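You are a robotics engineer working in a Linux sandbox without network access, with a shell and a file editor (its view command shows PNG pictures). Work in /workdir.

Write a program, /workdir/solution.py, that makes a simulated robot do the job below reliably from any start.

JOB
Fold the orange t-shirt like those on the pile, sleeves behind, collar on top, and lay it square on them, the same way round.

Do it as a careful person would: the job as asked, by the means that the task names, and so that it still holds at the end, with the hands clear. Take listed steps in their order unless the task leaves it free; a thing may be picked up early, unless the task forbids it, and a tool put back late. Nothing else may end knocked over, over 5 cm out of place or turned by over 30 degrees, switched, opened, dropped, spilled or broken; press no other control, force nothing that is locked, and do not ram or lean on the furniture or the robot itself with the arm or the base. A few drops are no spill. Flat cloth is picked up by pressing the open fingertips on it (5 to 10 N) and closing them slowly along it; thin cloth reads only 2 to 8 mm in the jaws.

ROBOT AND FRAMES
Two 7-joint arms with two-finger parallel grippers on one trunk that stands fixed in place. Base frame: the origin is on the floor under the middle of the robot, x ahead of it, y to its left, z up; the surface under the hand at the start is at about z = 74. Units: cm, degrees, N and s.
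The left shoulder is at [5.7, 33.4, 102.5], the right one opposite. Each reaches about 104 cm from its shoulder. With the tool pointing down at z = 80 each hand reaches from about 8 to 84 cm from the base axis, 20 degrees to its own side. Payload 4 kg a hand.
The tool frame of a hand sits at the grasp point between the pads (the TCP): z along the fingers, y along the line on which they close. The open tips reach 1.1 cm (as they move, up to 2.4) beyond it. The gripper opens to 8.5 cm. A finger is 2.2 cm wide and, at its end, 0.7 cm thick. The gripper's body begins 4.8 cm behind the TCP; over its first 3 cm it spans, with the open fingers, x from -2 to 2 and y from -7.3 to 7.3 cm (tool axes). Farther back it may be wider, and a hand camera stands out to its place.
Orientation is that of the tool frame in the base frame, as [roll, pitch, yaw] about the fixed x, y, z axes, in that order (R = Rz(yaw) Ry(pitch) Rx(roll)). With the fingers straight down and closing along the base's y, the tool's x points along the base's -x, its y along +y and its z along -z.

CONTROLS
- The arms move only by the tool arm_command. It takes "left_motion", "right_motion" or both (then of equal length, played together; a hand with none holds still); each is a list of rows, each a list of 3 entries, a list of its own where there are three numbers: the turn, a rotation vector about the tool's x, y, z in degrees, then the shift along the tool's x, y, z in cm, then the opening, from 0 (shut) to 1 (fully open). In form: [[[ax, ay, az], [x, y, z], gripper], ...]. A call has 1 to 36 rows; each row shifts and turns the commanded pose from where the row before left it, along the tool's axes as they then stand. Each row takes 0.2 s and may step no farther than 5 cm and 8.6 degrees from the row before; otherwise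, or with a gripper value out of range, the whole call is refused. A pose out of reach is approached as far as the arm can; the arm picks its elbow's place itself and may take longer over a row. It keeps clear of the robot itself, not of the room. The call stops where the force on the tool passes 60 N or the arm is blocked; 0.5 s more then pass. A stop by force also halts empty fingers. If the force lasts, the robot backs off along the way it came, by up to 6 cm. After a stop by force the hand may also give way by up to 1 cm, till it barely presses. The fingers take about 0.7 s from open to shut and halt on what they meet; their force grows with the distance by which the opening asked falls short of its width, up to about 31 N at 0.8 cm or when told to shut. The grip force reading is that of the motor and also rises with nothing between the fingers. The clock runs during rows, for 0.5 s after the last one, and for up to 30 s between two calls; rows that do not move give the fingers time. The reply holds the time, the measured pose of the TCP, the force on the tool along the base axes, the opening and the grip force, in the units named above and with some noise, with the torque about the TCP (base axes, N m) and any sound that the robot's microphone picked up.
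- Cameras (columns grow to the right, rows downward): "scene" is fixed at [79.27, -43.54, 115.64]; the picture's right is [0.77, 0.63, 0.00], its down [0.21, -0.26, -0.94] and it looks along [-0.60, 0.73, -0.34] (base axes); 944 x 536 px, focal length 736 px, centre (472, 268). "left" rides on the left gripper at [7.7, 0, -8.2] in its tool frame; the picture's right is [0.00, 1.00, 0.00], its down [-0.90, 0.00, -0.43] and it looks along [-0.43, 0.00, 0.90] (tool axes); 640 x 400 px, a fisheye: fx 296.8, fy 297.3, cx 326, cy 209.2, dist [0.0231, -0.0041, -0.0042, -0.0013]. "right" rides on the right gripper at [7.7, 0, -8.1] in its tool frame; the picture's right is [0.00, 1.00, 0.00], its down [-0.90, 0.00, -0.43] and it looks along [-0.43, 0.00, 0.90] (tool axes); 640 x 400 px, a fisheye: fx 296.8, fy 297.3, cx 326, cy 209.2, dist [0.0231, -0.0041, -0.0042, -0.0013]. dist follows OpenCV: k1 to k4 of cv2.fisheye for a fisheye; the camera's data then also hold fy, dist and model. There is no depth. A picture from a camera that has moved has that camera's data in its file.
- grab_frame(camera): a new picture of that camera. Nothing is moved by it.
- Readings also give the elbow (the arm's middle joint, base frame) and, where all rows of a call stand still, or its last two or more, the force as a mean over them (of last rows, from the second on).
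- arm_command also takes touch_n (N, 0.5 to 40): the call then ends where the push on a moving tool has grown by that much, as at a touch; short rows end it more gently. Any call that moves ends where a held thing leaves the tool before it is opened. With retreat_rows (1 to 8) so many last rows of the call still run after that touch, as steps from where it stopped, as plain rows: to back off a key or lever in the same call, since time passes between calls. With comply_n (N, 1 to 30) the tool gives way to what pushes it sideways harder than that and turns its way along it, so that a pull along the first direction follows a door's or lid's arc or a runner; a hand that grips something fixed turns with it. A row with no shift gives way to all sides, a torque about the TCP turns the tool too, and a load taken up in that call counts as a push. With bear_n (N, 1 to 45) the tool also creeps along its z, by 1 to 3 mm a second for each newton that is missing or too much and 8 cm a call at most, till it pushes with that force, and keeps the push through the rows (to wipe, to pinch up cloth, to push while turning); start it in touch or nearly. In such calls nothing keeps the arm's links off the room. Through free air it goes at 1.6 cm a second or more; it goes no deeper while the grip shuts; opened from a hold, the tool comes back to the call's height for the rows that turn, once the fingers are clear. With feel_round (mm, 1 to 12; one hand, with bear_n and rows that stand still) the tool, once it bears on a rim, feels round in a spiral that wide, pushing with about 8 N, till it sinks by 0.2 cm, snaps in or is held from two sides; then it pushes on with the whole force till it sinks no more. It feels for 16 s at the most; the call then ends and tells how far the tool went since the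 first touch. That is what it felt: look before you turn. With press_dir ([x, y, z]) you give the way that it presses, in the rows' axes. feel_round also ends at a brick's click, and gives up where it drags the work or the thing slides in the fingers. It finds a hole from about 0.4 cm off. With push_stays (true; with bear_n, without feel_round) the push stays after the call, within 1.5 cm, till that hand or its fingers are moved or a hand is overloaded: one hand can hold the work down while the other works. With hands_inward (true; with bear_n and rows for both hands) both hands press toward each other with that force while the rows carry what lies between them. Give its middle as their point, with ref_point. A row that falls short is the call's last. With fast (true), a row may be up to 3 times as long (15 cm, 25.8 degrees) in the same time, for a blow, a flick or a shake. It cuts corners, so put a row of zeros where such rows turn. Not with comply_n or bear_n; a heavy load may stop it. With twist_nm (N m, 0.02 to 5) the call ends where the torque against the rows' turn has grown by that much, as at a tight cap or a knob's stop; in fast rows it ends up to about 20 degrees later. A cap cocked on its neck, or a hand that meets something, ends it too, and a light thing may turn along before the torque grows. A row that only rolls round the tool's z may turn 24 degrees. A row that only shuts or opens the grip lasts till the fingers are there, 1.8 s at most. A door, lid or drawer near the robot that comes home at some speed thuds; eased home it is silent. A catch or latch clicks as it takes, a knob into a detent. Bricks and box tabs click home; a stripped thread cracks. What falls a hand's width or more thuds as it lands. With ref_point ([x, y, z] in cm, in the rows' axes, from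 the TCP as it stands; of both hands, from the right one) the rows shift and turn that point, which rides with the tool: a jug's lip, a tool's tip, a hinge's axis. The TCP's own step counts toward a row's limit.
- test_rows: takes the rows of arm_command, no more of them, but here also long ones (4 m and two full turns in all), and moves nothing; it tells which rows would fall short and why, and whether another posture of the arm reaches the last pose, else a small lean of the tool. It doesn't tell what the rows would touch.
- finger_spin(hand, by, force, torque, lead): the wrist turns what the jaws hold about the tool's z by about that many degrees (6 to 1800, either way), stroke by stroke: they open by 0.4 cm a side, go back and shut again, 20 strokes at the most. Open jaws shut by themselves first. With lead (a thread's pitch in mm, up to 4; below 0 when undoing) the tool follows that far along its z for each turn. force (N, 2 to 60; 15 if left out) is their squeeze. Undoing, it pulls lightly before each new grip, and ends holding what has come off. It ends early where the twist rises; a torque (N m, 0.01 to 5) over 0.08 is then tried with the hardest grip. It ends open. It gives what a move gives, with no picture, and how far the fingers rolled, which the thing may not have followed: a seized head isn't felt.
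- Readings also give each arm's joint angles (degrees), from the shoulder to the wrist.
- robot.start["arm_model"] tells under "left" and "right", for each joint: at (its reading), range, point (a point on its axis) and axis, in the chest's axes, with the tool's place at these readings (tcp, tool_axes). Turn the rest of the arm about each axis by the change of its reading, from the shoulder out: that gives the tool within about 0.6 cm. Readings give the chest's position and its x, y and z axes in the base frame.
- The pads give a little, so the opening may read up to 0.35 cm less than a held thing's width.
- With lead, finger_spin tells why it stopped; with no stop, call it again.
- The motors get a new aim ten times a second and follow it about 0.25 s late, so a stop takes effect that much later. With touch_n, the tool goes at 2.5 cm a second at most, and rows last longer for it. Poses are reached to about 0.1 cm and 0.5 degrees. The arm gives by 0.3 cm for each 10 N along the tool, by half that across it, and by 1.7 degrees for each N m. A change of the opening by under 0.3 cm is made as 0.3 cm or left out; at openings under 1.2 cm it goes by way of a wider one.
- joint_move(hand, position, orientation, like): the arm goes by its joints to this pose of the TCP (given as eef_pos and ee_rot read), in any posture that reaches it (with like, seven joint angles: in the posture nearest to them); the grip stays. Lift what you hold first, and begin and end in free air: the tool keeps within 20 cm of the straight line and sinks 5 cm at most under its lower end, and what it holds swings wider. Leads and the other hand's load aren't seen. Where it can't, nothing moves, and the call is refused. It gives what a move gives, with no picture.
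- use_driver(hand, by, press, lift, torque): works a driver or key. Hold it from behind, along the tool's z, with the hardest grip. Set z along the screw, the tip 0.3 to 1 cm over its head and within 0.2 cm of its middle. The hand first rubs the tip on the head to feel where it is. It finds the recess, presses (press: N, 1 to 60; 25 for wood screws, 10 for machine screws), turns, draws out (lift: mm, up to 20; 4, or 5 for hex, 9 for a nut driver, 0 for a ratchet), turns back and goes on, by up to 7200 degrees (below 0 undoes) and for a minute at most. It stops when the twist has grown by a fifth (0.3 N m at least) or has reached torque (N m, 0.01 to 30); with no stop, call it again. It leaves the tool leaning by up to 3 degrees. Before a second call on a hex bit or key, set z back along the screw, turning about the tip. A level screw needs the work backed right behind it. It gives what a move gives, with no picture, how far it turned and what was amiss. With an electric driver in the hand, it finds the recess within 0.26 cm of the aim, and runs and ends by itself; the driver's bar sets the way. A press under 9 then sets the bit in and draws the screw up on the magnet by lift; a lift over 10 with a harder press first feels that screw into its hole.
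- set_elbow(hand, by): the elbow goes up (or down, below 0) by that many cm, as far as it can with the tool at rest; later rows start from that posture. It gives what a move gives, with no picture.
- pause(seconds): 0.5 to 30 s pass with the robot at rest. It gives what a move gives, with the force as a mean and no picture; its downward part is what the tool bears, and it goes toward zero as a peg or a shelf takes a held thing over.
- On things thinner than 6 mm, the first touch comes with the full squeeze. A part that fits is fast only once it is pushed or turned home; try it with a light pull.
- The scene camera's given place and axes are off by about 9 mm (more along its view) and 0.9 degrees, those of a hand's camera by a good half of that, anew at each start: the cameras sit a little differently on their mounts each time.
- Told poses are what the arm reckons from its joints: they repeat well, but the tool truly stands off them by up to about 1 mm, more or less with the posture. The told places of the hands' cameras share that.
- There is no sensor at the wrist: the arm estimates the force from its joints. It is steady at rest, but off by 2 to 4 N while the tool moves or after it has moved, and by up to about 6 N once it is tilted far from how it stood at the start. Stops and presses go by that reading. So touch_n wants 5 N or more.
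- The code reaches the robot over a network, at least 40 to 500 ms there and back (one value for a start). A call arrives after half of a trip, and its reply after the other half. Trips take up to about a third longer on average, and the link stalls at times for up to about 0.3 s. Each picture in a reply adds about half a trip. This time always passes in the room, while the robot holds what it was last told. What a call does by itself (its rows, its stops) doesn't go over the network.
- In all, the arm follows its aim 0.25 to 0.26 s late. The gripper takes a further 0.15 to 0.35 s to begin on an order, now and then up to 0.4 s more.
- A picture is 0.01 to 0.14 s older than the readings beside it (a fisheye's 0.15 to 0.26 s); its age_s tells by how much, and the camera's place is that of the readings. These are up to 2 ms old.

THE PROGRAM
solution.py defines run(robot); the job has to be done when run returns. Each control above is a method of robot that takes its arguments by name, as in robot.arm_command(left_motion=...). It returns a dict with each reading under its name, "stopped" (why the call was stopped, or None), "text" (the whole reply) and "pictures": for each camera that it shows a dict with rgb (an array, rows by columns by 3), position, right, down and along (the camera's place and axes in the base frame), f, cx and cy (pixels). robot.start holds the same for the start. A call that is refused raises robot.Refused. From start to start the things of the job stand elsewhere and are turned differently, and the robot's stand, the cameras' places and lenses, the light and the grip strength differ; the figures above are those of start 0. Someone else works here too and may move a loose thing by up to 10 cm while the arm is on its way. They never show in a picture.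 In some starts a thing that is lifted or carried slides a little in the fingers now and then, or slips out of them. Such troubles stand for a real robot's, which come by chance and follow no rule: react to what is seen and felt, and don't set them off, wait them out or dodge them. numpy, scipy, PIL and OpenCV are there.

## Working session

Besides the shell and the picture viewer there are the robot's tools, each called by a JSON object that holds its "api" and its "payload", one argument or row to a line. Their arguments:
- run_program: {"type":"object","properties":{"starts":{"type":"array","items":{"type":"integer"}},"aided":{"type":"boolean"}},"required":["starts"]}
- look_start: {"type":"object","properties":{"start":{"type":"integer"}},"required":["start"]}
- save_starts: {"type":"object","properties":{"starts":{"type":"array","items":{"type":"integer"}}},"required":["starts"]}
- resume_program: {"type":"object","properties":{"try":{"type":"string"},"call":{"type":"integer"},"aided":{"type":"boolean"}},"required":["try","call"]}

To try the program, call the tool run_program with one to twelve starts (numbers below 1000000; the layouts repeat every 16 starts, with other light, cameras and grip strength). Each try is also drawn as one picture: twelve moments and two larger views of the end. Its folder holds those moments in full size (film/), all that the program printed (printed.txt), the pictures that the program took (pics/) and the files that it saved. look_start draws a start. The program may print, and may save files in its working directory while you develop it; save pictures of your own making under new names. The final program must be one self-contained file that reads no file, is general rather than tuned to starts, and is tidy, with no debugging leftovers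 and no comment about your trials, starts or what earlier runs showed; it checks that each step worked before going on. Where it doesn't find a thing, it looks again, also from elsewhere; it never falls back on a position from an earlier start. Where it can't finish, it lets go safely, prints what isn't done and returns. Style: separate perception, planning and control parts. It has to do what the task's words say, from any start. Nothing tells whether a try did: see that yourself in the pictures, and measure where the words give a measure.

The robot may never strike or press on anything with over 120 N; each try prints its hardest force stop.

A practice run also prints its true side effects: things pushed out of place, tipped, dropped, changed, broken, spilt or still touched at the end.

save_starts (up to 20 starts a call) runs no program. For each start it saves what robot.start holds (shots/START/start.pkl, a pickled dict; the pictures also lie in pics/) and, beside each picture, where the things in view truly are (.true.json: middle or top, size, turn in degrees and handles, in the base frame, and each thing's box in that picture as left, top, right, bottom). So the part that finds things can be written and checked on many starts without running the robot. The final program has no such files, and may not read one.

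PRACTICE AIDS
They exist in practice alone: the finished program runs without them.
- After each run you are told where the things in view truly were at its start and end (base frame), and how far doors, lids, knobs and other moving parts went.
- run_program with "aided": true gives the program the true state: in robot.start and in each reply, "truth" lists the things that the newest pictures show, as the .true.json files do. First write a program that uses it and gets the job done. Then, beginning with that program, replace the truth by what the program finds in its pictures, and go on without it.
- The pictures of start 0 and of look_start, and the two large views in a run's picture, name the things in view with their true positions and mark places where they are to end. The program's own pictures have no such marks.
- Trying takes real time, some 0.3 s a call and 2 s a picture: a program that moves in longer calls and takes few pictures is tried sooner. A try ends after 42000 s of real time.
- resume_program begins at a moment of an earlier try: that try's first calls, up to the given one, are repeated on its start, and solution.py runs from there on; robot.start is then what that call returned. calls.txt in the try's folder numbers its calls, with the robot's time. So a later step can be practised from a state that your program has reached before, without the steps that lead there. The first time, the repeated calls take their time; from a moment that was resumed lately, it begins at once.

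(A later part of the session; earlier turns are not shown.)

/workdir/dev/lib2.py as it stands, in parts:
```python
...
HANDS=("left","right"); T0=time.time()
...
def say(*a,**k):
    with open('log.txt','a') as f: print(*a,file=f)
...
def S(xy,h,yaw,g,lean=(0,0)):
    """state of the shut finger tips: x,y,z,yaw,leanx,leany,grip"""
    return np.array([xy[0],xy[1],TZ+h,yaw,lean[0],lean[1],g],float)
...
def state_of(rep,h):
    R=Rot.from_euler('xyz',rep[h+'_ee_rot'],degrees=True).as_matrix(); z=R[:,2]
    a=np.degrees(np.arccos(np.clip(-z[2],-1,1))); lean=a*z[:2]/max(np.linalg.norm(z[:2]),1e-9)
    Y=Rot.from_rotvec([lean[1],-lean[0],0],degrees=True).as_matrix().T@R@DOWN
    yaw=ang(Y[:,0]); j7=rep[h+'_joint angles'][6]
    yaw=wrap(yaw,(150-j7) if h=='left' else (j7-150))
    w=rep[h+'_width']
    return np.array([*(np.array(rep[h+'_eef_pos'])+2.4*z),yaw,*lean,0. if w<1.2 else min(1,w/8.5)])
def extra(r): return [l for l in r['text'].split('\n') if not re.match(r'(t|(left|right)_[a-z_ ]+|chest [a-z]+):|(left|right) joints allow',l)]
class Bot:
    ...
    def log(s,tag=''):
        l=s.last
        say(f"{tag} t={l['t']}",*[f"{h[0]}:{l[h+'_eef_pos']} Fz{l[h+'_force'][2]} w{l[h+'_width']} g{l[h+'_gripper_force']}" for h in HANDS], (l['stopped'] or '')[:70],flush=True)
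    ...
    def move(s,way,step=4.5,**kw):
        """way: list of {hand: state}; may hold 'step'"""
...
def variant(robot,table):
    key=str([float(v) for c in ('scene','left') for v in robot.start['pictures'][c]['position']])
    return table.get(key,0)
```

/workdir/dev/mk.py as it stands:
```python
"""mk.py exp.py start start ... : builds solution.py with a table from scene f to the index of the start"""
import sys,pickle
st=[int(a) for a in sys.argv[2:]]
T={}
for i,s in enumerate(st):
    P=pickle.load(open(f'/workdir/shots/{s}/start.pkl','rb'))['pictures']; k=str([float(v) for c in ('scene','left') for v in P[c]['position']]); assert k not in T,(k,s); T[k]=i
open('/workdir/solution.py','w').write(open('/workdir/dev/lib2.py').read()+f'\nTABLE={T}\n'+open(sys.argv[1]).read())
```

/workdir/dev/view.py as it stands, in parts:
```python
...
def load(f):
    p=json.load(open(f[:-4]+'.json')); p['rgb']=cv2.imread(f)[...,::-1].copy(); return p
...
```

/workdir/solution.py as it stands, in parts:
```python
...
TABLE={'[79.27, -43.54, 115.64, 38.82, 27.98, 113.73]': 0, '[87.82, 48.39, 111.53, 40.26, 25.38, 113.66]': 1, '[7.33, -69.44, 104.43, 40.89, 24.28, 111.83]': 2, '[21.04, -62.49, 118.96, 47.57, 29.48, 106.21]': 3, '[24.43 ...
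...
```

```bash
cd /workdir; python3 -c "
import pickle,json
s=pickle.load(open('shots/0/start.pkl','rb'))
print(s.keys()); print(s['text'])
print(json.dumps(s['arm_model'],indent=0).replace('\n',' '))
"; head -30 runs/008_start0/calls.txt | cut -c1-300; ls runs/008_start0 runs/008_start0/*/ | head -60
```

```text
dict_keys(['stopped', 'text', 't', 'left_eef_pos', 'left_ee_rot', 'left_force', 'left_wrist_torque', 'left_width', 'left_gripper_force', 'left_joint angles', 'left_elbow', 'right_eef_pos', 'right_ee_rot', 'right_force', 'right_wrist_torque', 'right_width', 'right_gripper_force', 'right_joint angles', 'right_elbow', 'chest position', 'chest axes', 'pictures', 'arm_model'])
t: 0.0
left_eef_pos: [46.54, 28.07, 105.59]
left_ee_rot: [-180.0, 0.0, 180.0]
left_force: [0.0, 0.0, 0.0]
left_wrist_torque: [0.0, 0.0, 0.0]
left_width: 8.53
left_gripper_force: 0.0
left_joint angles: [-37.5, 27.5, -68.8, 87.1, 25.7, 83.0, 147.8]
left_elbow: [20.4, 45.19, 140.1]
right_eef_pos: [43.52, -14.87, 107.78]
right_ee_rot: [180.0, 0.0, -180.0]
right_force: [0.0, 0.0, 0.0]
right_wrist_torque: [0.0, 0.0, 0.0]
right_width: 8.53
right_gripper_force: 0.0
right_joint angles: [-4.1, 19.2, -42.3, 82.6, 12.9, 83.1, 141.8]
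right_elbow: [19.41, -34.7, 142.39]
chest position: [-0.0, -0.01, 102.48]
chest axes: [[1.0, 0.0, 0.0], [0.0, 1.0, 0.0], [0.0, 0.0, 1.0]]
{ "left": { "at": [ -37.47, 27.49, -68.77, 87.05, 25.66, 82.99, 147.79 ], "range": [ [ -175.0, 175.0 ], [ -126.0, 126.0 ], [ -175.0, 175.0 ], [ 2.0, 145.0 ], [ -175.0, 175.0 ], [ -117.0, 117.0 ], [ -175.0, 175.0 ] ], "point": [ [ 6.0, 33.0, -12.84 ], [ 5.67, 33.43, 0.0 ], [ 12.99, 39.84, 18.66 ], [ 20.42, 45.24, 37.6 ], [ 37.64, 33.71, 35.35 ], [ 46.53, 28.09, 34.06 ], [ 46.53, 28.06, 17.32 ] ], "axis": [ [ 0.0, 0.0, -1.0 ], [ -0.6084, 0.7936, 0.0 ], [ 0.3663, 0.2808, 0.8871 ], [ 0.436, 0.7905, -0.4302 ], [ 0.8398, -0.5292, -0.1213 ], [ 0.5331, 0.8461, -0.0004 ], [ 0.0005, -0.0008, -1.0 ] ], "slides": [ false, false, false, false, false, false, false ], "tcp": [ 46.54, 28.05, 3.11 ], "tool_axes": [ [ -1.0, 0.0001, -0.0005 ], [ 0.0001, 1.0, -0.0008 ], [ 0.0005, -0.0008, -1.0 ] ] }, "right": { "at": [ -4.08, 19.22, -42.28, 82.63, 12.9, 83.08, 141.84 ], "range": [ [ -175.0, 175.0 ], [ -126.0, 126.0 ], [ -175.0, 175.0 ], [ 2.0, 145.0 ], [ -175.0, 175.0 ], [ -117.0, 117.0 ], [ -175.0, 175.0 ] ], "point": [ [ 6.0, -33.0, -12.84 ], [ 5.96, -33.54, 0.0 ], [ 12.83, -34.67, 19.86 ], [ 19.37, -34.66, 39.87 ], [ 35.27, -21.38, 37.5 ], [ 43.53, -14.87, 36.22 ], [ 43.52, -14.86, 19.48 ] ], "axis": [ [ 0.0, 0.0, 1.0 ], [ 0.0712, 0.9975, 0.0 ], [ -0.3284, 0.0235, -0.9442 ], [ -0.5809, 0.7833, 0.2215 ], [ -0.7808, -0.6131, 0.1205 ], [ -0.6176, 0.7865, -0.0002 ], [ -0.0001, 0.0001, 1.0 ] ], "slides": [ false, false, false, false, false, false, false ], "tcp": [ 43.52, -14.86, 5.27 ], "tool_axes": [ [ -1.0, 0.0003, -0.0001 ], [ 0.0003, 1.0, -0.0001 ], [ 0.0001, -0.0001, -1.0 ] ] } }
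1 2.4 s arm_command
2 7.7 s arm_command
3 10.8 s arm_command
4 12.1 s arm_command
5 12.3 s grab_frame
6 16.5 s arm_command
7 16.7 s grab_frame
8 24.1 s arm_command
9 25.8 s arm_command
10 28.1 s arm_command
11 28.3 s grab_frame
12 28.6 s grab_frame
13 33.4 s arm_command
14 37.8 s arm_command
15 39.5 s arm_command
16 41.6 s arm_command
17 41.9 s grab_frame
18 42.2 s grab_frame
19 44.2 s arm_command
20 52.2 s arm_command
21 53.2 s arm_command
22 54.3 s arm_command
23 56.0 s arm_command
24 56.3 s grab_frame
25 58.2 s arm_command
26 60.7 s arm_command
27 65.6 s arm_command
28 68.1 s arm_command
29 71.6 s arm_command
30 73.1 s arm_command
runs/008_start0:
calls.txt
film
film.png
log.txt
pics
printed.txt
solution.py
top_a.png
top_b.png
top_c.png
top_d.png

runs/008_start0/film/:
00_0s.png
01_16s.png
02_24s.png
03_40s.png
04_52s.png
05_66s.png
06_72s.png
07_86s.png
08_89s.png
09_96s.png
10_101s.png
11_103s.png

runs/008_start0/pics/:
000_left.json
000_left.png
000_right.json
000_right.png
000_scene.json
000_scene.png
006_left.json
006_left.png
009_left.json
009_left.png
014_left.json
014_left.png
015_right.json
015_right.png
022_left.json
022_left.png
023_right.json
023_right.png
030_scene.json
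030_scene.png
039_left.json
039_left.png
040_right.json
040_right.png
048_scene.json
048_scene.png
049_left.json
049_left.png
052_scene.json
052_scene.png
056_right.json
056_right.png
```

```bash
cd /workdir; python3 - <<'E'
import cv2,numpy as np,glob
ims=[]
for s in (8,9,11,5):
    row=[]
    for f in (f'runs/008_start{s}/top_c.png',f'runs/008_start{s}/top_d.png'):
        im=cv2.imread(f); row.append(cv2.resize(im,(450,450)))
    sc=sorted(glob.glob(f'runs/008_start{s}/film/*.png'))[-1]
    im=cv2.imread(sc); row.append(cv2.resize(im,(800,450)))
    ims.append(np.hstack(row))
cv2.imwrite('/tmp/a.png',np.vstack(ims))
E
grep -rh "joints allow" runs/*/printed.txt | head -3
```

```text
left joints allow a turn about the tool's z of: [0.0, -360.0]
right joints allow a turn about the tool's z of: [310.0, -40.0]
right joints allow a turn about the tool's z of: [290.0, -150.0]
```

View /tmp/a.png

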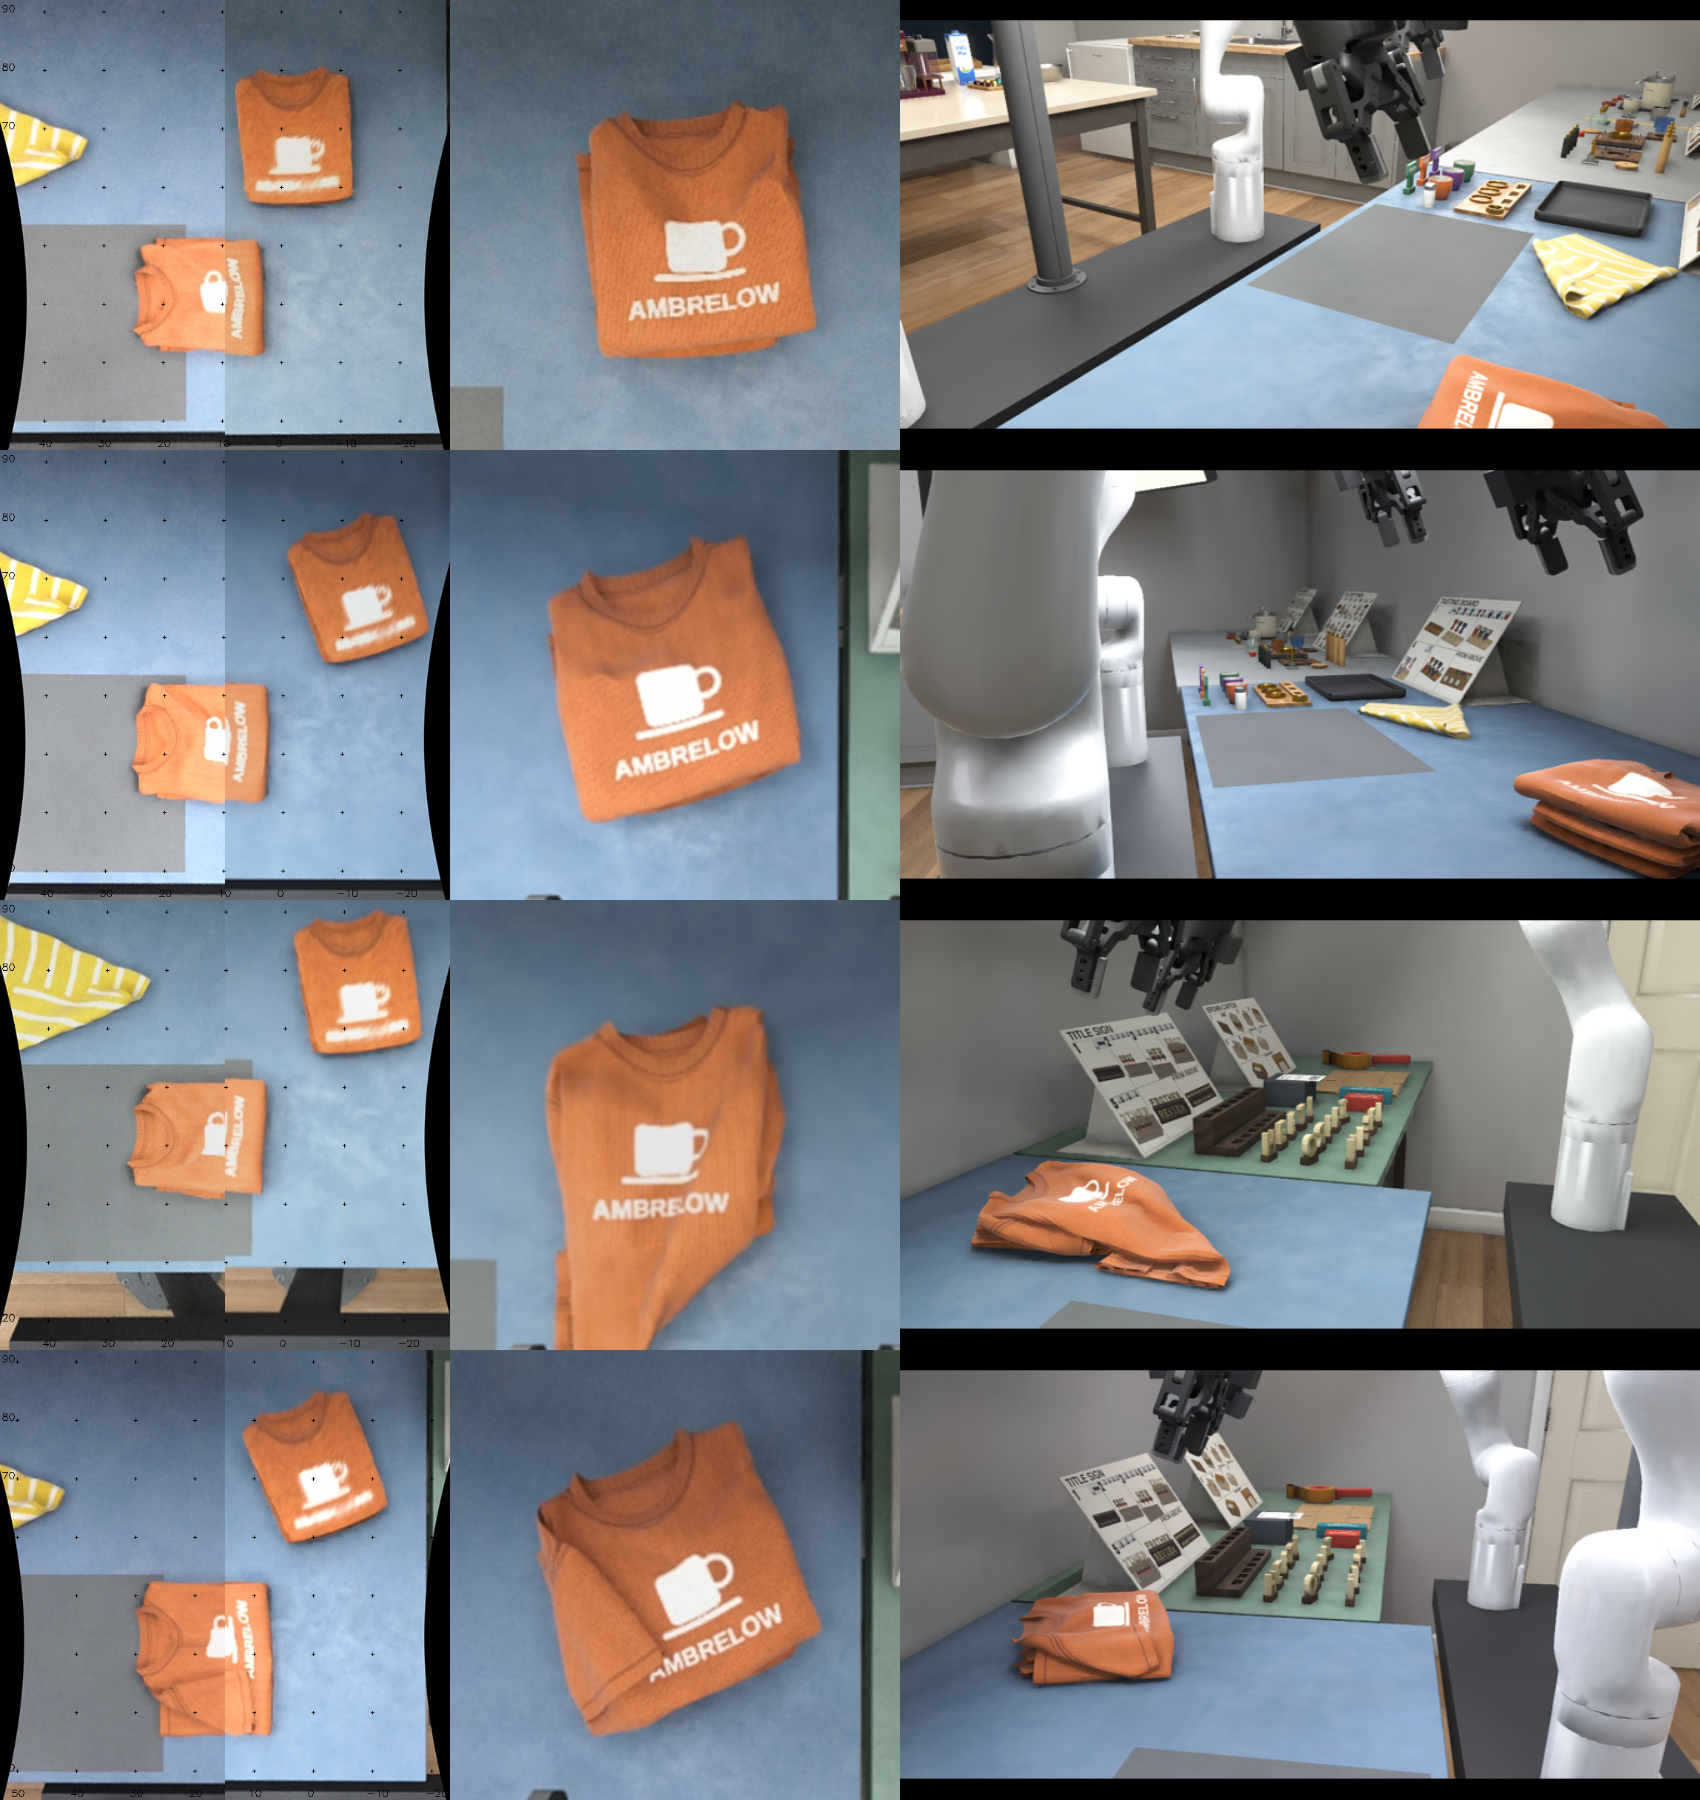

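```bash
cd /workdir; cat > dev/e6.py <<'E'
import pickle
class Rec:
    def __init__(s,r): s.r=r; s.start=r.start; s.log=[]; s.last=r.start
    def __getattr__(s,n):
        f=getattr(s.r,n)
        def g(**k):
            if n=='arm_command':
                m=len(list(k.values())[0]); 
                for i in range(0,m,s.chunk):
                    kk={a:v[i:i+s.chunk] for a,v in k.items()}
                    r=f(**kk); s.log.append((n,kk,{a:v for a,v in r.items() if a not in('pictures','truth')}))
                    if len(extra(r)): break
                return r
            r=f(**k); s.log.append((n,k,{a:v for a,v in r.items() if a not in('pictures','truth')})); return r
        return g
def run(robot):
    V=variant(robot,TABLE); R=Rec(robot); R.chunk=[1,36,3,36][V%4]; b=Bot(R)
    try:
        b.move([dict(left=S((47,9),12,254,.4),right=S((48,-20),12,-178,.4))])
        b.move([dict(left=S((15,12),47,280,0),right=S((20,-19),50,-260,0))])
        b.move([dict(left=S((62,20),20,280,0),right=S((68,-10),20,-260,0))])
        b.move([dict(left=S((50,20),8,270,0),right=S((44,-10),8,-270,0))])
        b.move([dict(left=S((47,14),36,270,0),right=S((47,-14),36,-270,0))])
        b.move([dict(left=S((30,20),8,270,0),right=S((22,-10),8,-270,0))])
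        b.move([dict(left=S((45,20),8,270,0),right=S((52,-10),8,-270,0))])
        b.move([dict(left=b.s['left'],n=6)])
        if V>=2:
            r=R.set_elbow(hand='left',by=-5); say(r['text'])
            r=R.set_elbow(hand='right',by=5); say(r['text'])
            b.move([dict(left=b.s['left'],right=b.s['right'],n=6)])
            r=R.joint_move(hand='left',position=[46.54,28.07,105.59],orientation=[180,0,180],like=[0,20,0,85,0,80,150]); say(r['text'])
            r=R.joint_move(hand='right',position=[46.54,-28.07,105.59],orientation=[180,0,180],like=[0,20,0,85,0,80,150]); say(r['text'])
            b.s={h:state_of(r,h) for h in HANDS}
            b.move([dict(left=b.s['left'],right=b.s['right'],n=6)])
        b.move([dict(left=S((45,20),20,180,0),right=S((52,-20),20,-180,0))])
        b.move([dict(left=S((38,-15),8,180,0),right=S((55,-18),8,-180,0))])
        b.move([dict(left=S((38,0),30,180,0),right=S((55,0),30,-180,0))])
        b.move([dict(left=S((68,2),48,90,0,(50,0)),right=S((68,-15),48,-270,0,(50,0)))])
        b.move([dict(left=S((62,2),22,90,0,(30,0)),right=S((62,-15),22,-270,0,(30,0)))])
        b.move([dict(left=S((80,2),9,90,0,(35,0)),right=S((80,-15),9,-270,0,(35,0)))])
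        r=R.test_rows(left_motion=[[[0,0,0],[0,0,-60],0]]); say(r)
        r=R.test_rows(left_motion=[[[0,0,0],[0,0,-3],0]],right_motion=[[[0,0,0],[0,0,-3],0]]); say(r)
    except Exception as e: say('EXC',repr(e))
    pickle.dump(R.log,open('log.pkl','wb'))
E
python3 dev/mk.py dev/e6.py 0 1 2 3
```

```text
(no output)
```

{"api": "run_program", "payload": {
  "starts": [0,1,2,3]
}}

```text
start 0: the program ran to its end; ended at 173 s after 148 calls; force stops 0; side effects: none; picture: runs/009_start0/film.png
truly, at the start (base frame, cm): orange t-shirt middle [39.6, 1.7, 74.9], its own corners (two of the hem, then the upper outer ends) [[42.4, 3.5, 74.8], [49.3, 11.9, 75.5], [49.6, -20.0, 74.1], [49.1, 9.2, 74.8]], the middle of its top edge [51.7, 5.7, 74.2], 46% lying open; o letter block middle [45.8, -33.0, 77.1], turned -109.0 degrees; w letter block middle [38.0, -33.0, 77.1], turned -88.0 degrees; h letter block middle [53.6, -33.0, 77.1], turned -99.0 degrees; r letter block middle [45.8, -40.5, 77.1], turned 83.0 degrees; p letter block middle [38.0, -40.5, 77.1], turned -75.0 degrees; e letter block middle [53.6, -40.5, 77.1], turned -95.0 degrees; folded orange t-shirt middle [70.8, -4.6, 77.1], turned -79.0 degrees; folded orange t-shirt middle [71.8, -3.4, 75.0], turned -81.0 degrees
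truly, at the end (base frame, cm): orange t-shirt middle [39.6, 1.7, 74.9], its own corners (two of the hem, then the upper outer ends) [[42.4, 3.5, 74.8], [49.3, 11.9, 75.5], [49.6, -20.0, 74.1], [49.1, 9.2, 74.8]], the middle of its top edge [51.7, 5.7, 74.2], 46% lying open; folded orange t-shirt middle [70.8, -4.6, 77.1], turned -79.0 degrees; folded orange t-shirt middle [71.8, -3.4, 75.0], turned -81.0 degrees; h letter block middle [53.6, -33.0, 77.1], turned -99.0 degrees; leaflet middle [85.9, -48.0, 87.3], turned -90.0 degrees; stepped sign base middle [64.0, -48.0, 78.1], turned -90.0 degrees; e letter block middle [53.6, -40.5, 77.1], turned -95.0 degrees; o letter block middle [45.8, -33.0, 77.1], turned -109.0 degrees; e letter block middle [53.6, -48.0, 77.1], turned -83.0 degrees; r letter block middle [45.8, -40.5, 77.1], turned 83.0 degrees

start 1: the program ran to its end; ended at 47 s after 16 calls; force stops 0; side effects: none; picture: runs/009_start1/film.png
truly, at the start (base frame, cm): orange t-shirt middle [39.8, -3.9, 74.9], its own corners (two of the hem, then the upper outer ends) [[42.8, -2.6, 74.8], [51.2, 4.5, 75.5], [45.8, -27.0, 74.1], [50.5, 1.9, 74.8]], the middle of its top edge [52.5, -2.0, 74.2], 46% lying open; o letter block middle [45.8, -38.0, 77.1], turned -109.0 degrees; h letter block middle [53.6, -38.0, 77.1], turned -99.0 degrees; w letter block middle [38.0, -38.0, 77.1], turned -88.0 degrees; r letter block middle [45.8, -45.5, 77.1], turned 83.0 degrees; e letter block middle [53.6, -45.5, 77.1], turned -95.0 degrees; p letter block middle [38.0, -45.5, 77.1], turned -75.0 degrees; r letter block middle [45.8, -53.0, 77.1], turned -82.0 degrees; e letter block middle [53.6, -53.0, 77.1], turned -83.0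 degrees; e letter block middle [38.0, -53.0, 77.1], turned 95.0 degrees; folded orange t-shirt middle [72.0, -5.2, 77.1], turned -106.0 degrees; stepped sign base middle [64.0, -53.0, 78.1], turned -90.0 degrees; folded orange t-shirt middle [73.0, -5.2, 75.0], turned -109.0 degrees; t letter block middle [53.6, -60.5, 77.1], turned -92.0 degrees
truly, at the end (base frame, cm): orange t-shirt middle [39.8, -3.9, 74.9], its own corners (two of the hem, then the upper outer ends) [[42.8, -2.6, 74.8], [51.2, 4.5, 75.5], [45.8, -27.0, 74.1], [50.5, 1.9, 74.8]], the middle of its top edge [52.5, -2.0, 74.2], 46% lying open; folded orange t-shirt middle [72.0, -5.2, 77.1], turned -106.0 degrees; folded orange t-shirt middle [73.0, -5.2, 75.0], turned -109.0 degrees; h letter block middle [53.6, -38.0, 77.1], turned -99.0 degrees; leaflet middle [85.9, -53.0, 87.3], turned -90.0 degrees; e letter block middle [53.6, -45.5, 77.1], turned -95.0 degrees; stepped sign base middle [64.0, -53.0, 78.1], turned -90.0 degrees; o letter block middle [45.8, -38.0, 77.1], turned -109.0 degrees

start 2: the program ran to its end; ended at 135 s after 66 calls; force stops 0; side effects: none; picture: runs/009_start2/film.png
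truly, at the start (base frame, cm): orange t-shirt middle [38.0, -4.5, 74.9], its own corners (two of the hem, then the upper outer ends) [[40.8, -2.9, 74.8], [48.5, 4.9, 75.6], [46.0, -27.0, 74.1], [48.1, 2.2, 74.8]], the middle of its top edge [50.4, -1.4, 74.2], 46% lying open; h letter block middle [53.6, -38.0, 77.1], turned -99.0 degrees; o letter block middle [45.8, -38.0, 77.1], turned -109.0 degrees; w letter block middle [38.0, -38.0, 77.1], turned -88.0 degrees; e letter block middle [53.6, -45.5, 77.1], turned -95.0 degrees; r letter block middle [45.8, -45.5, 77.1], turned 83.0 degrees; folded orange t-shirt middle [71.8, -11.9, 77.1], turned -71.0 degrees; p letter block middle [38.0, -45.5, 77.1], turned -75.0 degrees; folded orange t-shirt middle [72.6, -11.0, 75.0], turned -73.0 degrees; r letter block middle [45.8, -53.0, 77.1], turned -82.0 degrees; e letter block middle [53.6, -53.0, 77.1], turned -83.0 degrees; e letter block middle [38.0, -53.0, 77.1], turned 96.0 degrees; yellow bar towel middle [70.6, 50.1, 74.4], its own corners [[65.9, 68.7, 74.1], [73.0, 55.1, 74.3], [72.6, 42.0, 74.3], [65.7, 62.0, 74.2]], 44% lying open
truly, at the end (base frame, cm): orange t-shirt middle [38.0, -4.5, 74.9], its own corners (two of the hem, then the upper outer ends) [[40.8, -2.9, 74.8], [48.5, 4.9, 75.6], [46.0, -27.0, 74.1], [48.1, 2.2, 74.8]], the middle of its top edge [50.4, -1.4, 74.2], 46% lying open; folded orange t-shirt middle [71.8, -11.9, 77.1], turned -71.0 degrees; folded orange t-shirt middle [72.6, -11.0, 75.0], turned -73.0 degrees; h letter block middle [53.6, -38.0, 77.1], turned -99.0 degrees; leaflet middle [85.9, -53.0, 87.3], turned -90.0 degrees; e letter block middle [53.6, -45.5, 77.1], turned -95.0 degrees; stepped sign base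 middle [64.0, -53.0, 78.1], turned -90.0 degrees; o letter block middle [45.8, -38.0, 77.1], turned -109.0 degrees

start 3: the program ran to its end; ended at 87 s after 22 calls; force stops 0; side effects: none; picture: runs/009_start3/film.png
truly, at the start (base frame, cm): orange t-shirt middle [42.1, 5.6, 74.9], its own corners (two of the hem, then the upper outer ends) [[44.9, 7.2, 74.8], [52.7, 14.9, 75.6], [50.1, -16.9, 74.1], [52.2, 12.3, 74.8]], the middle of its top edge [54.5, 8.6, 74.2], 46% lying open; yellow bar towel middle [70.6, 50.0, 74.4], its own corners [[65.9, 68.7, 74.1], [73.0, 55.0, 74.3], [72.6, 41.9, 74.3], [65.7, 62.0, 74.2]], 44% lying open; o letter block middle [45.8, -38.0, 77.1], turned -109.0 degrees; w letter block middle [38.0, -38.0, 77.1], turned -88.0 degrees; h letter block middle [53.6, -38.0, 77.1], turned -99.0 degrees; p letter block middle [38.0, -45.5, 77.1], turned -75.0 degrees; r letter block middle [45.8, -45.5, 77.1], turned 83.0 degrees; e letter block middle [53.6, -45.5, 77.1], turned -95.0 degrees; folded orange t-shirt middle [71.8, -7.1, 77.1], turned -65.0 degrees
truly, at the end (base frame, cm): orange t-shirt middle [42.1, 5.6, 74.9], its own corners (two of the hem, then the upper outer ends) [[44.9, 7.2, 74.8], [52.7, 14.9, 75.6], [50.1, -16.9, 74.1], [52.2, 12.3, 74.8]], the middle of its top edge [54.5, 8.6, 74.2], 46% lying open; folded orange t-shirt middle [71.8, -7.1, 77.1], turned -65.0 degrees; folded orange t-shirt middle [72.5, -6.5, 75.0], turned -67.0 degrees; h letter block middle [53.6, -38.0, 77.1], turned -99.0 degrees; leaflet middle [85.9, -53.0, 87.3], turned -90.0 degrees; stepped sign base middle [64.0, -53.0, 78.1], turned -90.0 degrees
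```

```bash
cd /workdir; cat runs/009_start3/log.txt | cut -c1-400 | head -120; python3 - <<'E'
import pickle
for s in (1,3):
    L=pickle.load(open(f'runs/009_start{s}/log.pkl','rb'))
    for n,k,r in L:
        if 'left_eef_pos' in r: print(n,r['t'],r['left_eef_pos'],r['left_joint angles'],r['right_eef_pos'],r['right_joint angles'])
E
```

```text
t: 28.9
left_eef_pos: [45.07, 20.03, 84.45]
left_ee_rot: [179.9, 0.2, 90.1]
left_force: [-1.8, -0.1, -0.4]
left_wrist_torque: [0.07, -0.38, -0.14]
left_width: 0.0
left_gripper_force: 25.4
left_joint angles: [-16.5, 41.4, -53.2, 108.6, 42.1, 51.9, -147.7]
left_elbow: [32.1, 41.58, 134.4]
right_eef_pos: [51.98, -9.94, 84.45]
right_ee_rot: [-180.0, 0.0, -89.8]
right_force: [-1.5, -0.4, -0.2]
right_wrist_torque: [0.01, -0.34, -0.02]
right_width: 0.0
right_gripper_force: 27.6
right_joint angles: [22.5, 39.9, -6.5, 88.6, 5.3, 51.8, -120.6]
right_elbow: [31.11, -23.21, 134.82]
chest position: [-0.02, -0.0, 102.47]
chest axes: [[1.0, 0.0, 0.0], [0.0, 1.0, 0.0], [0.0, 0.0, 1.0]]
t: 29.8
left_eef_pos: [45.05, 20.02, 84.45]
left_ee_rot: [-180.0, 0.1, 90.0]
left_force: [-1.6, 0.0, -0.5]
left_wrist_torque: [0.04, -0.36, -0.15]
left_width: 0.0
left_gripper_force: 25.1
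left_joint angles: [-16.4, 41.3, -53.1, 108.6, 42.0, 51.9, -147.6]
left_elbow: [32.1, 41.51, 134.41]
right_eef_pos: [51.98, -9.94, 84.44]
right_ee_rot: [-180.0, 0.0, -89.8]
right_force: [-1.6, -0.4, -0.2]
right_wrist_torque: [0.0, -0.35, -0.02]
right_width: 0.0
right_gripper_force: 26.8
right_joint angles: [22.5, 39.9, -6.5, 88.6, 5.3, 51.8, -120.6]
right_elbow: [31.11, -23.21, 134.82]
right hand out of reach, approached as far as the arm can: row 1
chest position: [-0.02, -0.0, 102.47]
chest axes: [[1.0, 0.0, 0.0], [0.0, 1.0, 0.0], [0.0, 0.0, 1.0]]
t: 48.8
left_eef_pos: [46.61, 28.08, 105.57]
left_ee_rot: [179.9, -0.2, -179.8]
left_force: [0.3, 0.1, 0.1]
left_wrist_torque: [-0.06, -0.1, -0.17]
left_width: 0.0
left_gripper_force: 25.9
left_joint angles: [-10.5, 15.8, -23.0, 87.6, 6.3, 78.1, 166.7]
left_elbow: [16.89, 35.59, 143.0]
right_eef_pos: [52.06, -10.05, 84.46]
right_ee_rot: [-180.0, 0.0, -89.8]
right_force: [-1.6, 0.4, 0.0]
right_wrist_torque: [-0.01, -0.37, 0.09]
right_width: 0.0
right_gripper_force: 27.1
right_joint angles: [22.4, 39.9, -6.5, 88.6, 5.3, 51.8, -120.5]
right_elbow: [31.1, -23.21, 134.79]
chest position: [-0.02, -0.0, 102.47]
chest axes: [[1.0, 0.0, 0.0], [0.0, 1.0, 0.0], [0.0, 0.0, 1.0]]
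t: 64.0
left_eef_pos: [46.62, 28.07, 105.57]
left_ee_rot: [179.9, -0.2, -179.8]
left_force: [0.3, 0.9, -0.9]
left_wrist_torque: [-0.03, -0.02, -0.05]
left_width: 0.0
left_gripper_force: 25.7
left_joint angles: [-10.5, 15.8, -23.0, 87.6, 6.3, 78.1, 166.7]
left_elbow: [16.89, 35.59, 143.0]
right_eef_pos: [46.53, -28.05, 105.59]
right_ee_rot: [179.8, -0.1, 180.0]
right_force: [-0.3, -1.7, 0.8]
right_wrist_torque: [0.33, -0.04, 0.0]
right_width: 0.0
right_gripper_force: 27.1
right_joint angles: [-11.6, 15.7, -24.2, 87.8, 6.3, 78.0, 166.8]
right_elbow: [16.8, -35.79, 143.11]
chest position: [-0.02, -0.0, 102.47]
chest axes: [[1.0, 0.0, 0.0], [0.0, 1.0, 0.0], [0.0, 0.0, 1.0]]
{'stopped': None, 'text': 'every row is in reach', 'every row is in reach': '', 'pictures': {}}
{'stopped': None, 'text': 'every row is in reach', 'every row is in reach': '', 'pictures': {}}
arm_command 7.5 [47.01, 8.99, 88.53] [44.2, 32.8, 21.2, 95.0, -13.6, 54.9, -92.1] [48.02, -19.97, 88.52] [13.7, 28.4, -5.1, 101.5, 3.5, 50.3, -18.5]
arm_command 11.1 [14.96, 12.07, 123.51] [75.3, -9.5, 6.3, 80.0, 1.3, 109.6, -168.5] [20.1, -18.84, 126.41] [23.1, -11.5, -13.9, 75.2, -3.3, 116.1, -118.4]
arm_command 15.1 [61.97, 19.96, 96.5] [28.7, 41.8, 32.6, 64.7, -21.4, 79.1, -98.7] [68.13, -9.99, 96.52] [19.1, 56.1, -4.5, 31.4, 3.6, 92.6, -101.5]
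arm_command 17.9 [49.92, 20.0, 84.44] [35.0, 35.6, 28.0, 101.6, -21.5, 48.1, -86.7] [44.13, -9.94, 84.39] [28.6, 32.8, -3.6, 103.2, 3.0, 44.1, -123.8]
arm_command 20.7 [47.04, 14.04, 112.46] [47.0, 20.4, 35.0, 69.8, -11.5, 93.1, -104.2] [47.14, -13.95, 112.41] [22.6, 19.4, -3.4, 68.5, 1.3, 92.1, -115.8]
arm_command 23.8 [30.03, 20.07, 84.49] [50.5, 17.1, 27.5, 135.1, -15.5, 30.4, -100.5] [22.12, -9.95, 84.49] [46.7, 17.7, -10.0, 132.5, 6.3, 30.1, -151.7]
arm_command 26.6 [45.02, 20.05, 84.52] [36.6, 30.5, 25.8, 110.7, -18.8, 42.9, -89.8] [52.08, -9.89, 84.43] [21.1, 40.2, -9.0, 88.3, 7.6, 52.0, -122.7]
arm_command 28.4 [45.02, 20.05, 84.51] [36.6, 30.5, 25.8, 110.7, -18.8, 42.9, -89.8] [52.08, -9.9, 84.43] [21.0, 40.2, -9.0, 88.4, 7.5, 52.0, -122.6]
arm_command 31.4 [45.01, 20.0, 96.5] [23.0, 18.4, 6.1, 100.1, -2.0, 61.4, -16.1] [52.05, -19.98, 96.47] [-5.9, 31.0, -34.5, 86.1, 18.4, 68.2, -31.7]
arm_command 34.6 [37.96, -14.89, 84.5] [58.1, 46.3, 3.6, 74.4, -2.9, 59.3, -54.1] [55.1, -18.01, 84.5] [-0.9, 43.5, -30.2, 88.2, 25.0, 55.1, -37.1]
arm_command 37.4 [37.95, -0.03, 106.41] [48.8, 20.5, 4.3, 77.8, -1.4, 81.7, -44.5] [55.14, -0.12, 106.49] [23.5, 44.3, -30.7, 41.4, 21.1, 98.1, -43.6]
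arm_command 41.6 [66.06, 1.97, 123.64] [39.3, 22.9, -1.6, 63.0, 36.7, 57.5, 39.9] [66.26, -15.15, 123.56] [19.2, 13.1, -8.8, 77.1, 31.0, 47.3, -129.5]
arm_command 44.1 [60.78, 2.05, 98.17] [36.3, 31.1, -2.8, 84.5, 28.9, 43.8, 34.2] [60.85, -15.04, 98.09] [18.1, 23.4, -8.9, 98.0, 29.1, 34.5, -136.4]
arm_command 46.5 [78.51, 1.88, 85.11] [29.2, 57.0, -0.8, 61.4, 31.6, 34.1, 38.7] [78.69, -15.07, 85.01] [16.3, 50.9, -3.3, 75.4, 33.3, 23.6, -135.1]
arm_command 7.4 [47.0, 8.94, 88.56] [24.2, 32.4, -9.2, 94.4, 6.0, 53.6, -109.8] [48.0, -20.07, 88.45] [15.2, 28.3, -2.4, 101.6, 1.4, 50.3, -16.4]
arm_command 10.9 [15.03, 11.87, 123.45] [37.3, -9.6, -21.3, 79.4, -3.7, 109.4, -159.5] [20.01, -18.99, 126.47] [25.5, -11.8, -12.4, 75.5, -2.7, 115.9, -118.7]
arm_command 14.8 [61.98, 20.0, 96.6] [13.4, 39.6, 1.1, 63.9, -0.9, 76.4, -112.3] [68.07, -9.95, 96.57] [19.6, 55.8, -2.7, 31.8, 2.4, 92.3, -100.9]
arm_command 17.5 [50.08, 20.02, 84.46] [15.3, 33.9, -1.1, 100.5, 0.7, 45.5, -106.8] [44.12, -10.03, 84.35] [30.6, 32.5, -0.4, 103.7, 0.2, 43.6, -120.9]
arm_command 19.6 [47.05, 14.03, 112.54] [22.3, 19.1, -3.6, 68.7, 1.1, 92.0, -115.6] [47.04, -13.96, 112.46] [24.9, 19.1, 0.4, 68.7, -0.2, 92.1, -114.4]
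arm_command 22.0 [30.03, 20.02, 84.42] [24.6, 16.6, -4.0, 134.2, 2.0, 29.1, -120.3] [22.03, -10.14, 84.34] [49.0, 17.6, -7.0, 133.1, 4.5, 29.5, -149.4]
arm_command 24.7 [45.04, 20.02, 84.45] [16.1, 29.3, -2.8, 109.9, 1.8, 40.7, -109.9] [51.98, -9.94, 84.43] [22.5, 39.9, -6.5, 88.6, 5.3, 51.8, -120.6]
arm_command 26.5 [45.04, 20.02, 84.45] [16.1, 29.3, -2.8, 109.9, 1.8, 40.7, -109.9] [51.98, -9.94, 84.44] [22.5, 39.9, -6.5, 88.6, 5.3, 51.8, -120.6]
set_elbow 28.9 [45.07, 20.03, 84.45] [-16.5, 41.4, -53.2, 108.6, 42.1, 51.9, -147.7] [51.98, -9.94, 84.45] [22.5, 39.9, -6.5, 88.6, 5.3, 51.8, -120.6]
set_elbow 29.8 [45.05, 20.02, 84.45] [-16.4, 41.3, -53.1, 108.6, 42.0, 51.9, -147.6] [51.98, -9.94, 84.44] [22.5, 39.9, -6.5, 88.6, 5.3, 51.8, -120.6]
arm_command 32.3 [45.05, 20.03, 84.45] [-16.5, 41.3, -53.1, 108.6, 42.0, 51.8, -147.6] [52.07, -10.07, 84.47] [22.3, 39.9, -6.5, 88.6, 5.3, 51.8, -120.4]
joint_move 48.8 [46.61, 28.08, 105.57] [-10.5, 15.8, -23.0, 87.6, 6.3, 78.1, 166.7] [52.06, -10.05, 84.46] [22.4, 39.9, -6.5, 88.6, 5.3, 51.8, -120.5]
joint_move 64.0 [46.62, 28.07, 105.57] [-10.5, 15.8, -23.0, 87.6, 6.3, 78.1, 166.7] [46.53, -28.05, 105.59] [-11.6, 15.7, -24.2, 87.8, 6.3, 78.0, 166.8]
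arm_command 65.8 [46.62, 28.07, 105.57] [-10.5, 15.8, -23.0, 87.6, 6.3, 78.1, 166.7] [46.53, -28.05, 105.59] [-11.6, 15.7, -24.2, 87.8, 6.3, 78.0, 166.8]
arm_command 71.1 [44.99, 19.97, 96.47] [21.9, 18.4, 4.8, 100.0, -1.8, 61.5, -16.4] [51.98, -20.04, 96.47] [23.2, 26.9, 11.2, 87.0, -5.1, 66.7, -11.1]
arm_command 74.2 [37.88, -14.96, 84.64] [57.8, 46.2, 2.8, 74.3, -2.3, 59.3, -54.3] [55.02, -18.12, 84.47] [23.6, 39.4, 10.8, 89.5, -8.2, 51.9, -10.0]
arm_command 78.4 [37.84, -0.13, 106.34] [16.8, 27.5, -48.3, 76.6, 20.4, 84.5, -63.3] [54.87, -0.13, 106.38] [34.5, 41.3, 1.4, 42.9, -0.6, 96.1, -33.3]
arm_command 82.5 [65.8, 1.79, 123.63] [14.3, 30.2, -51.5, 61.9, 66.9, 71.7, 27.2] [66.02, -15.02, 123.63] [47.7, 12.9, 28.4, 78.3, 16.2, 44.3, -119.4]
arm_command 84.3 [60.54, 1.77, 98.14] [9.8, 40.7, -51.4, 83.9, 64.2, 61.0, 12.0] [60.83, -15.1, 98.2] [40.3, 23.4, 22.2, 99.0, 4.6, 31.2, -115.5]
arm_command 86.8 [78.44, 1.63, 85.18] [13.1, 63.7, -41.9, 60.4, 75.2, 50.8, 20.4] [78.6, -15.16, 85.1] [26.2, 50.9, 15.7, 76.8, -2.1, 19.7, -107.9]
```

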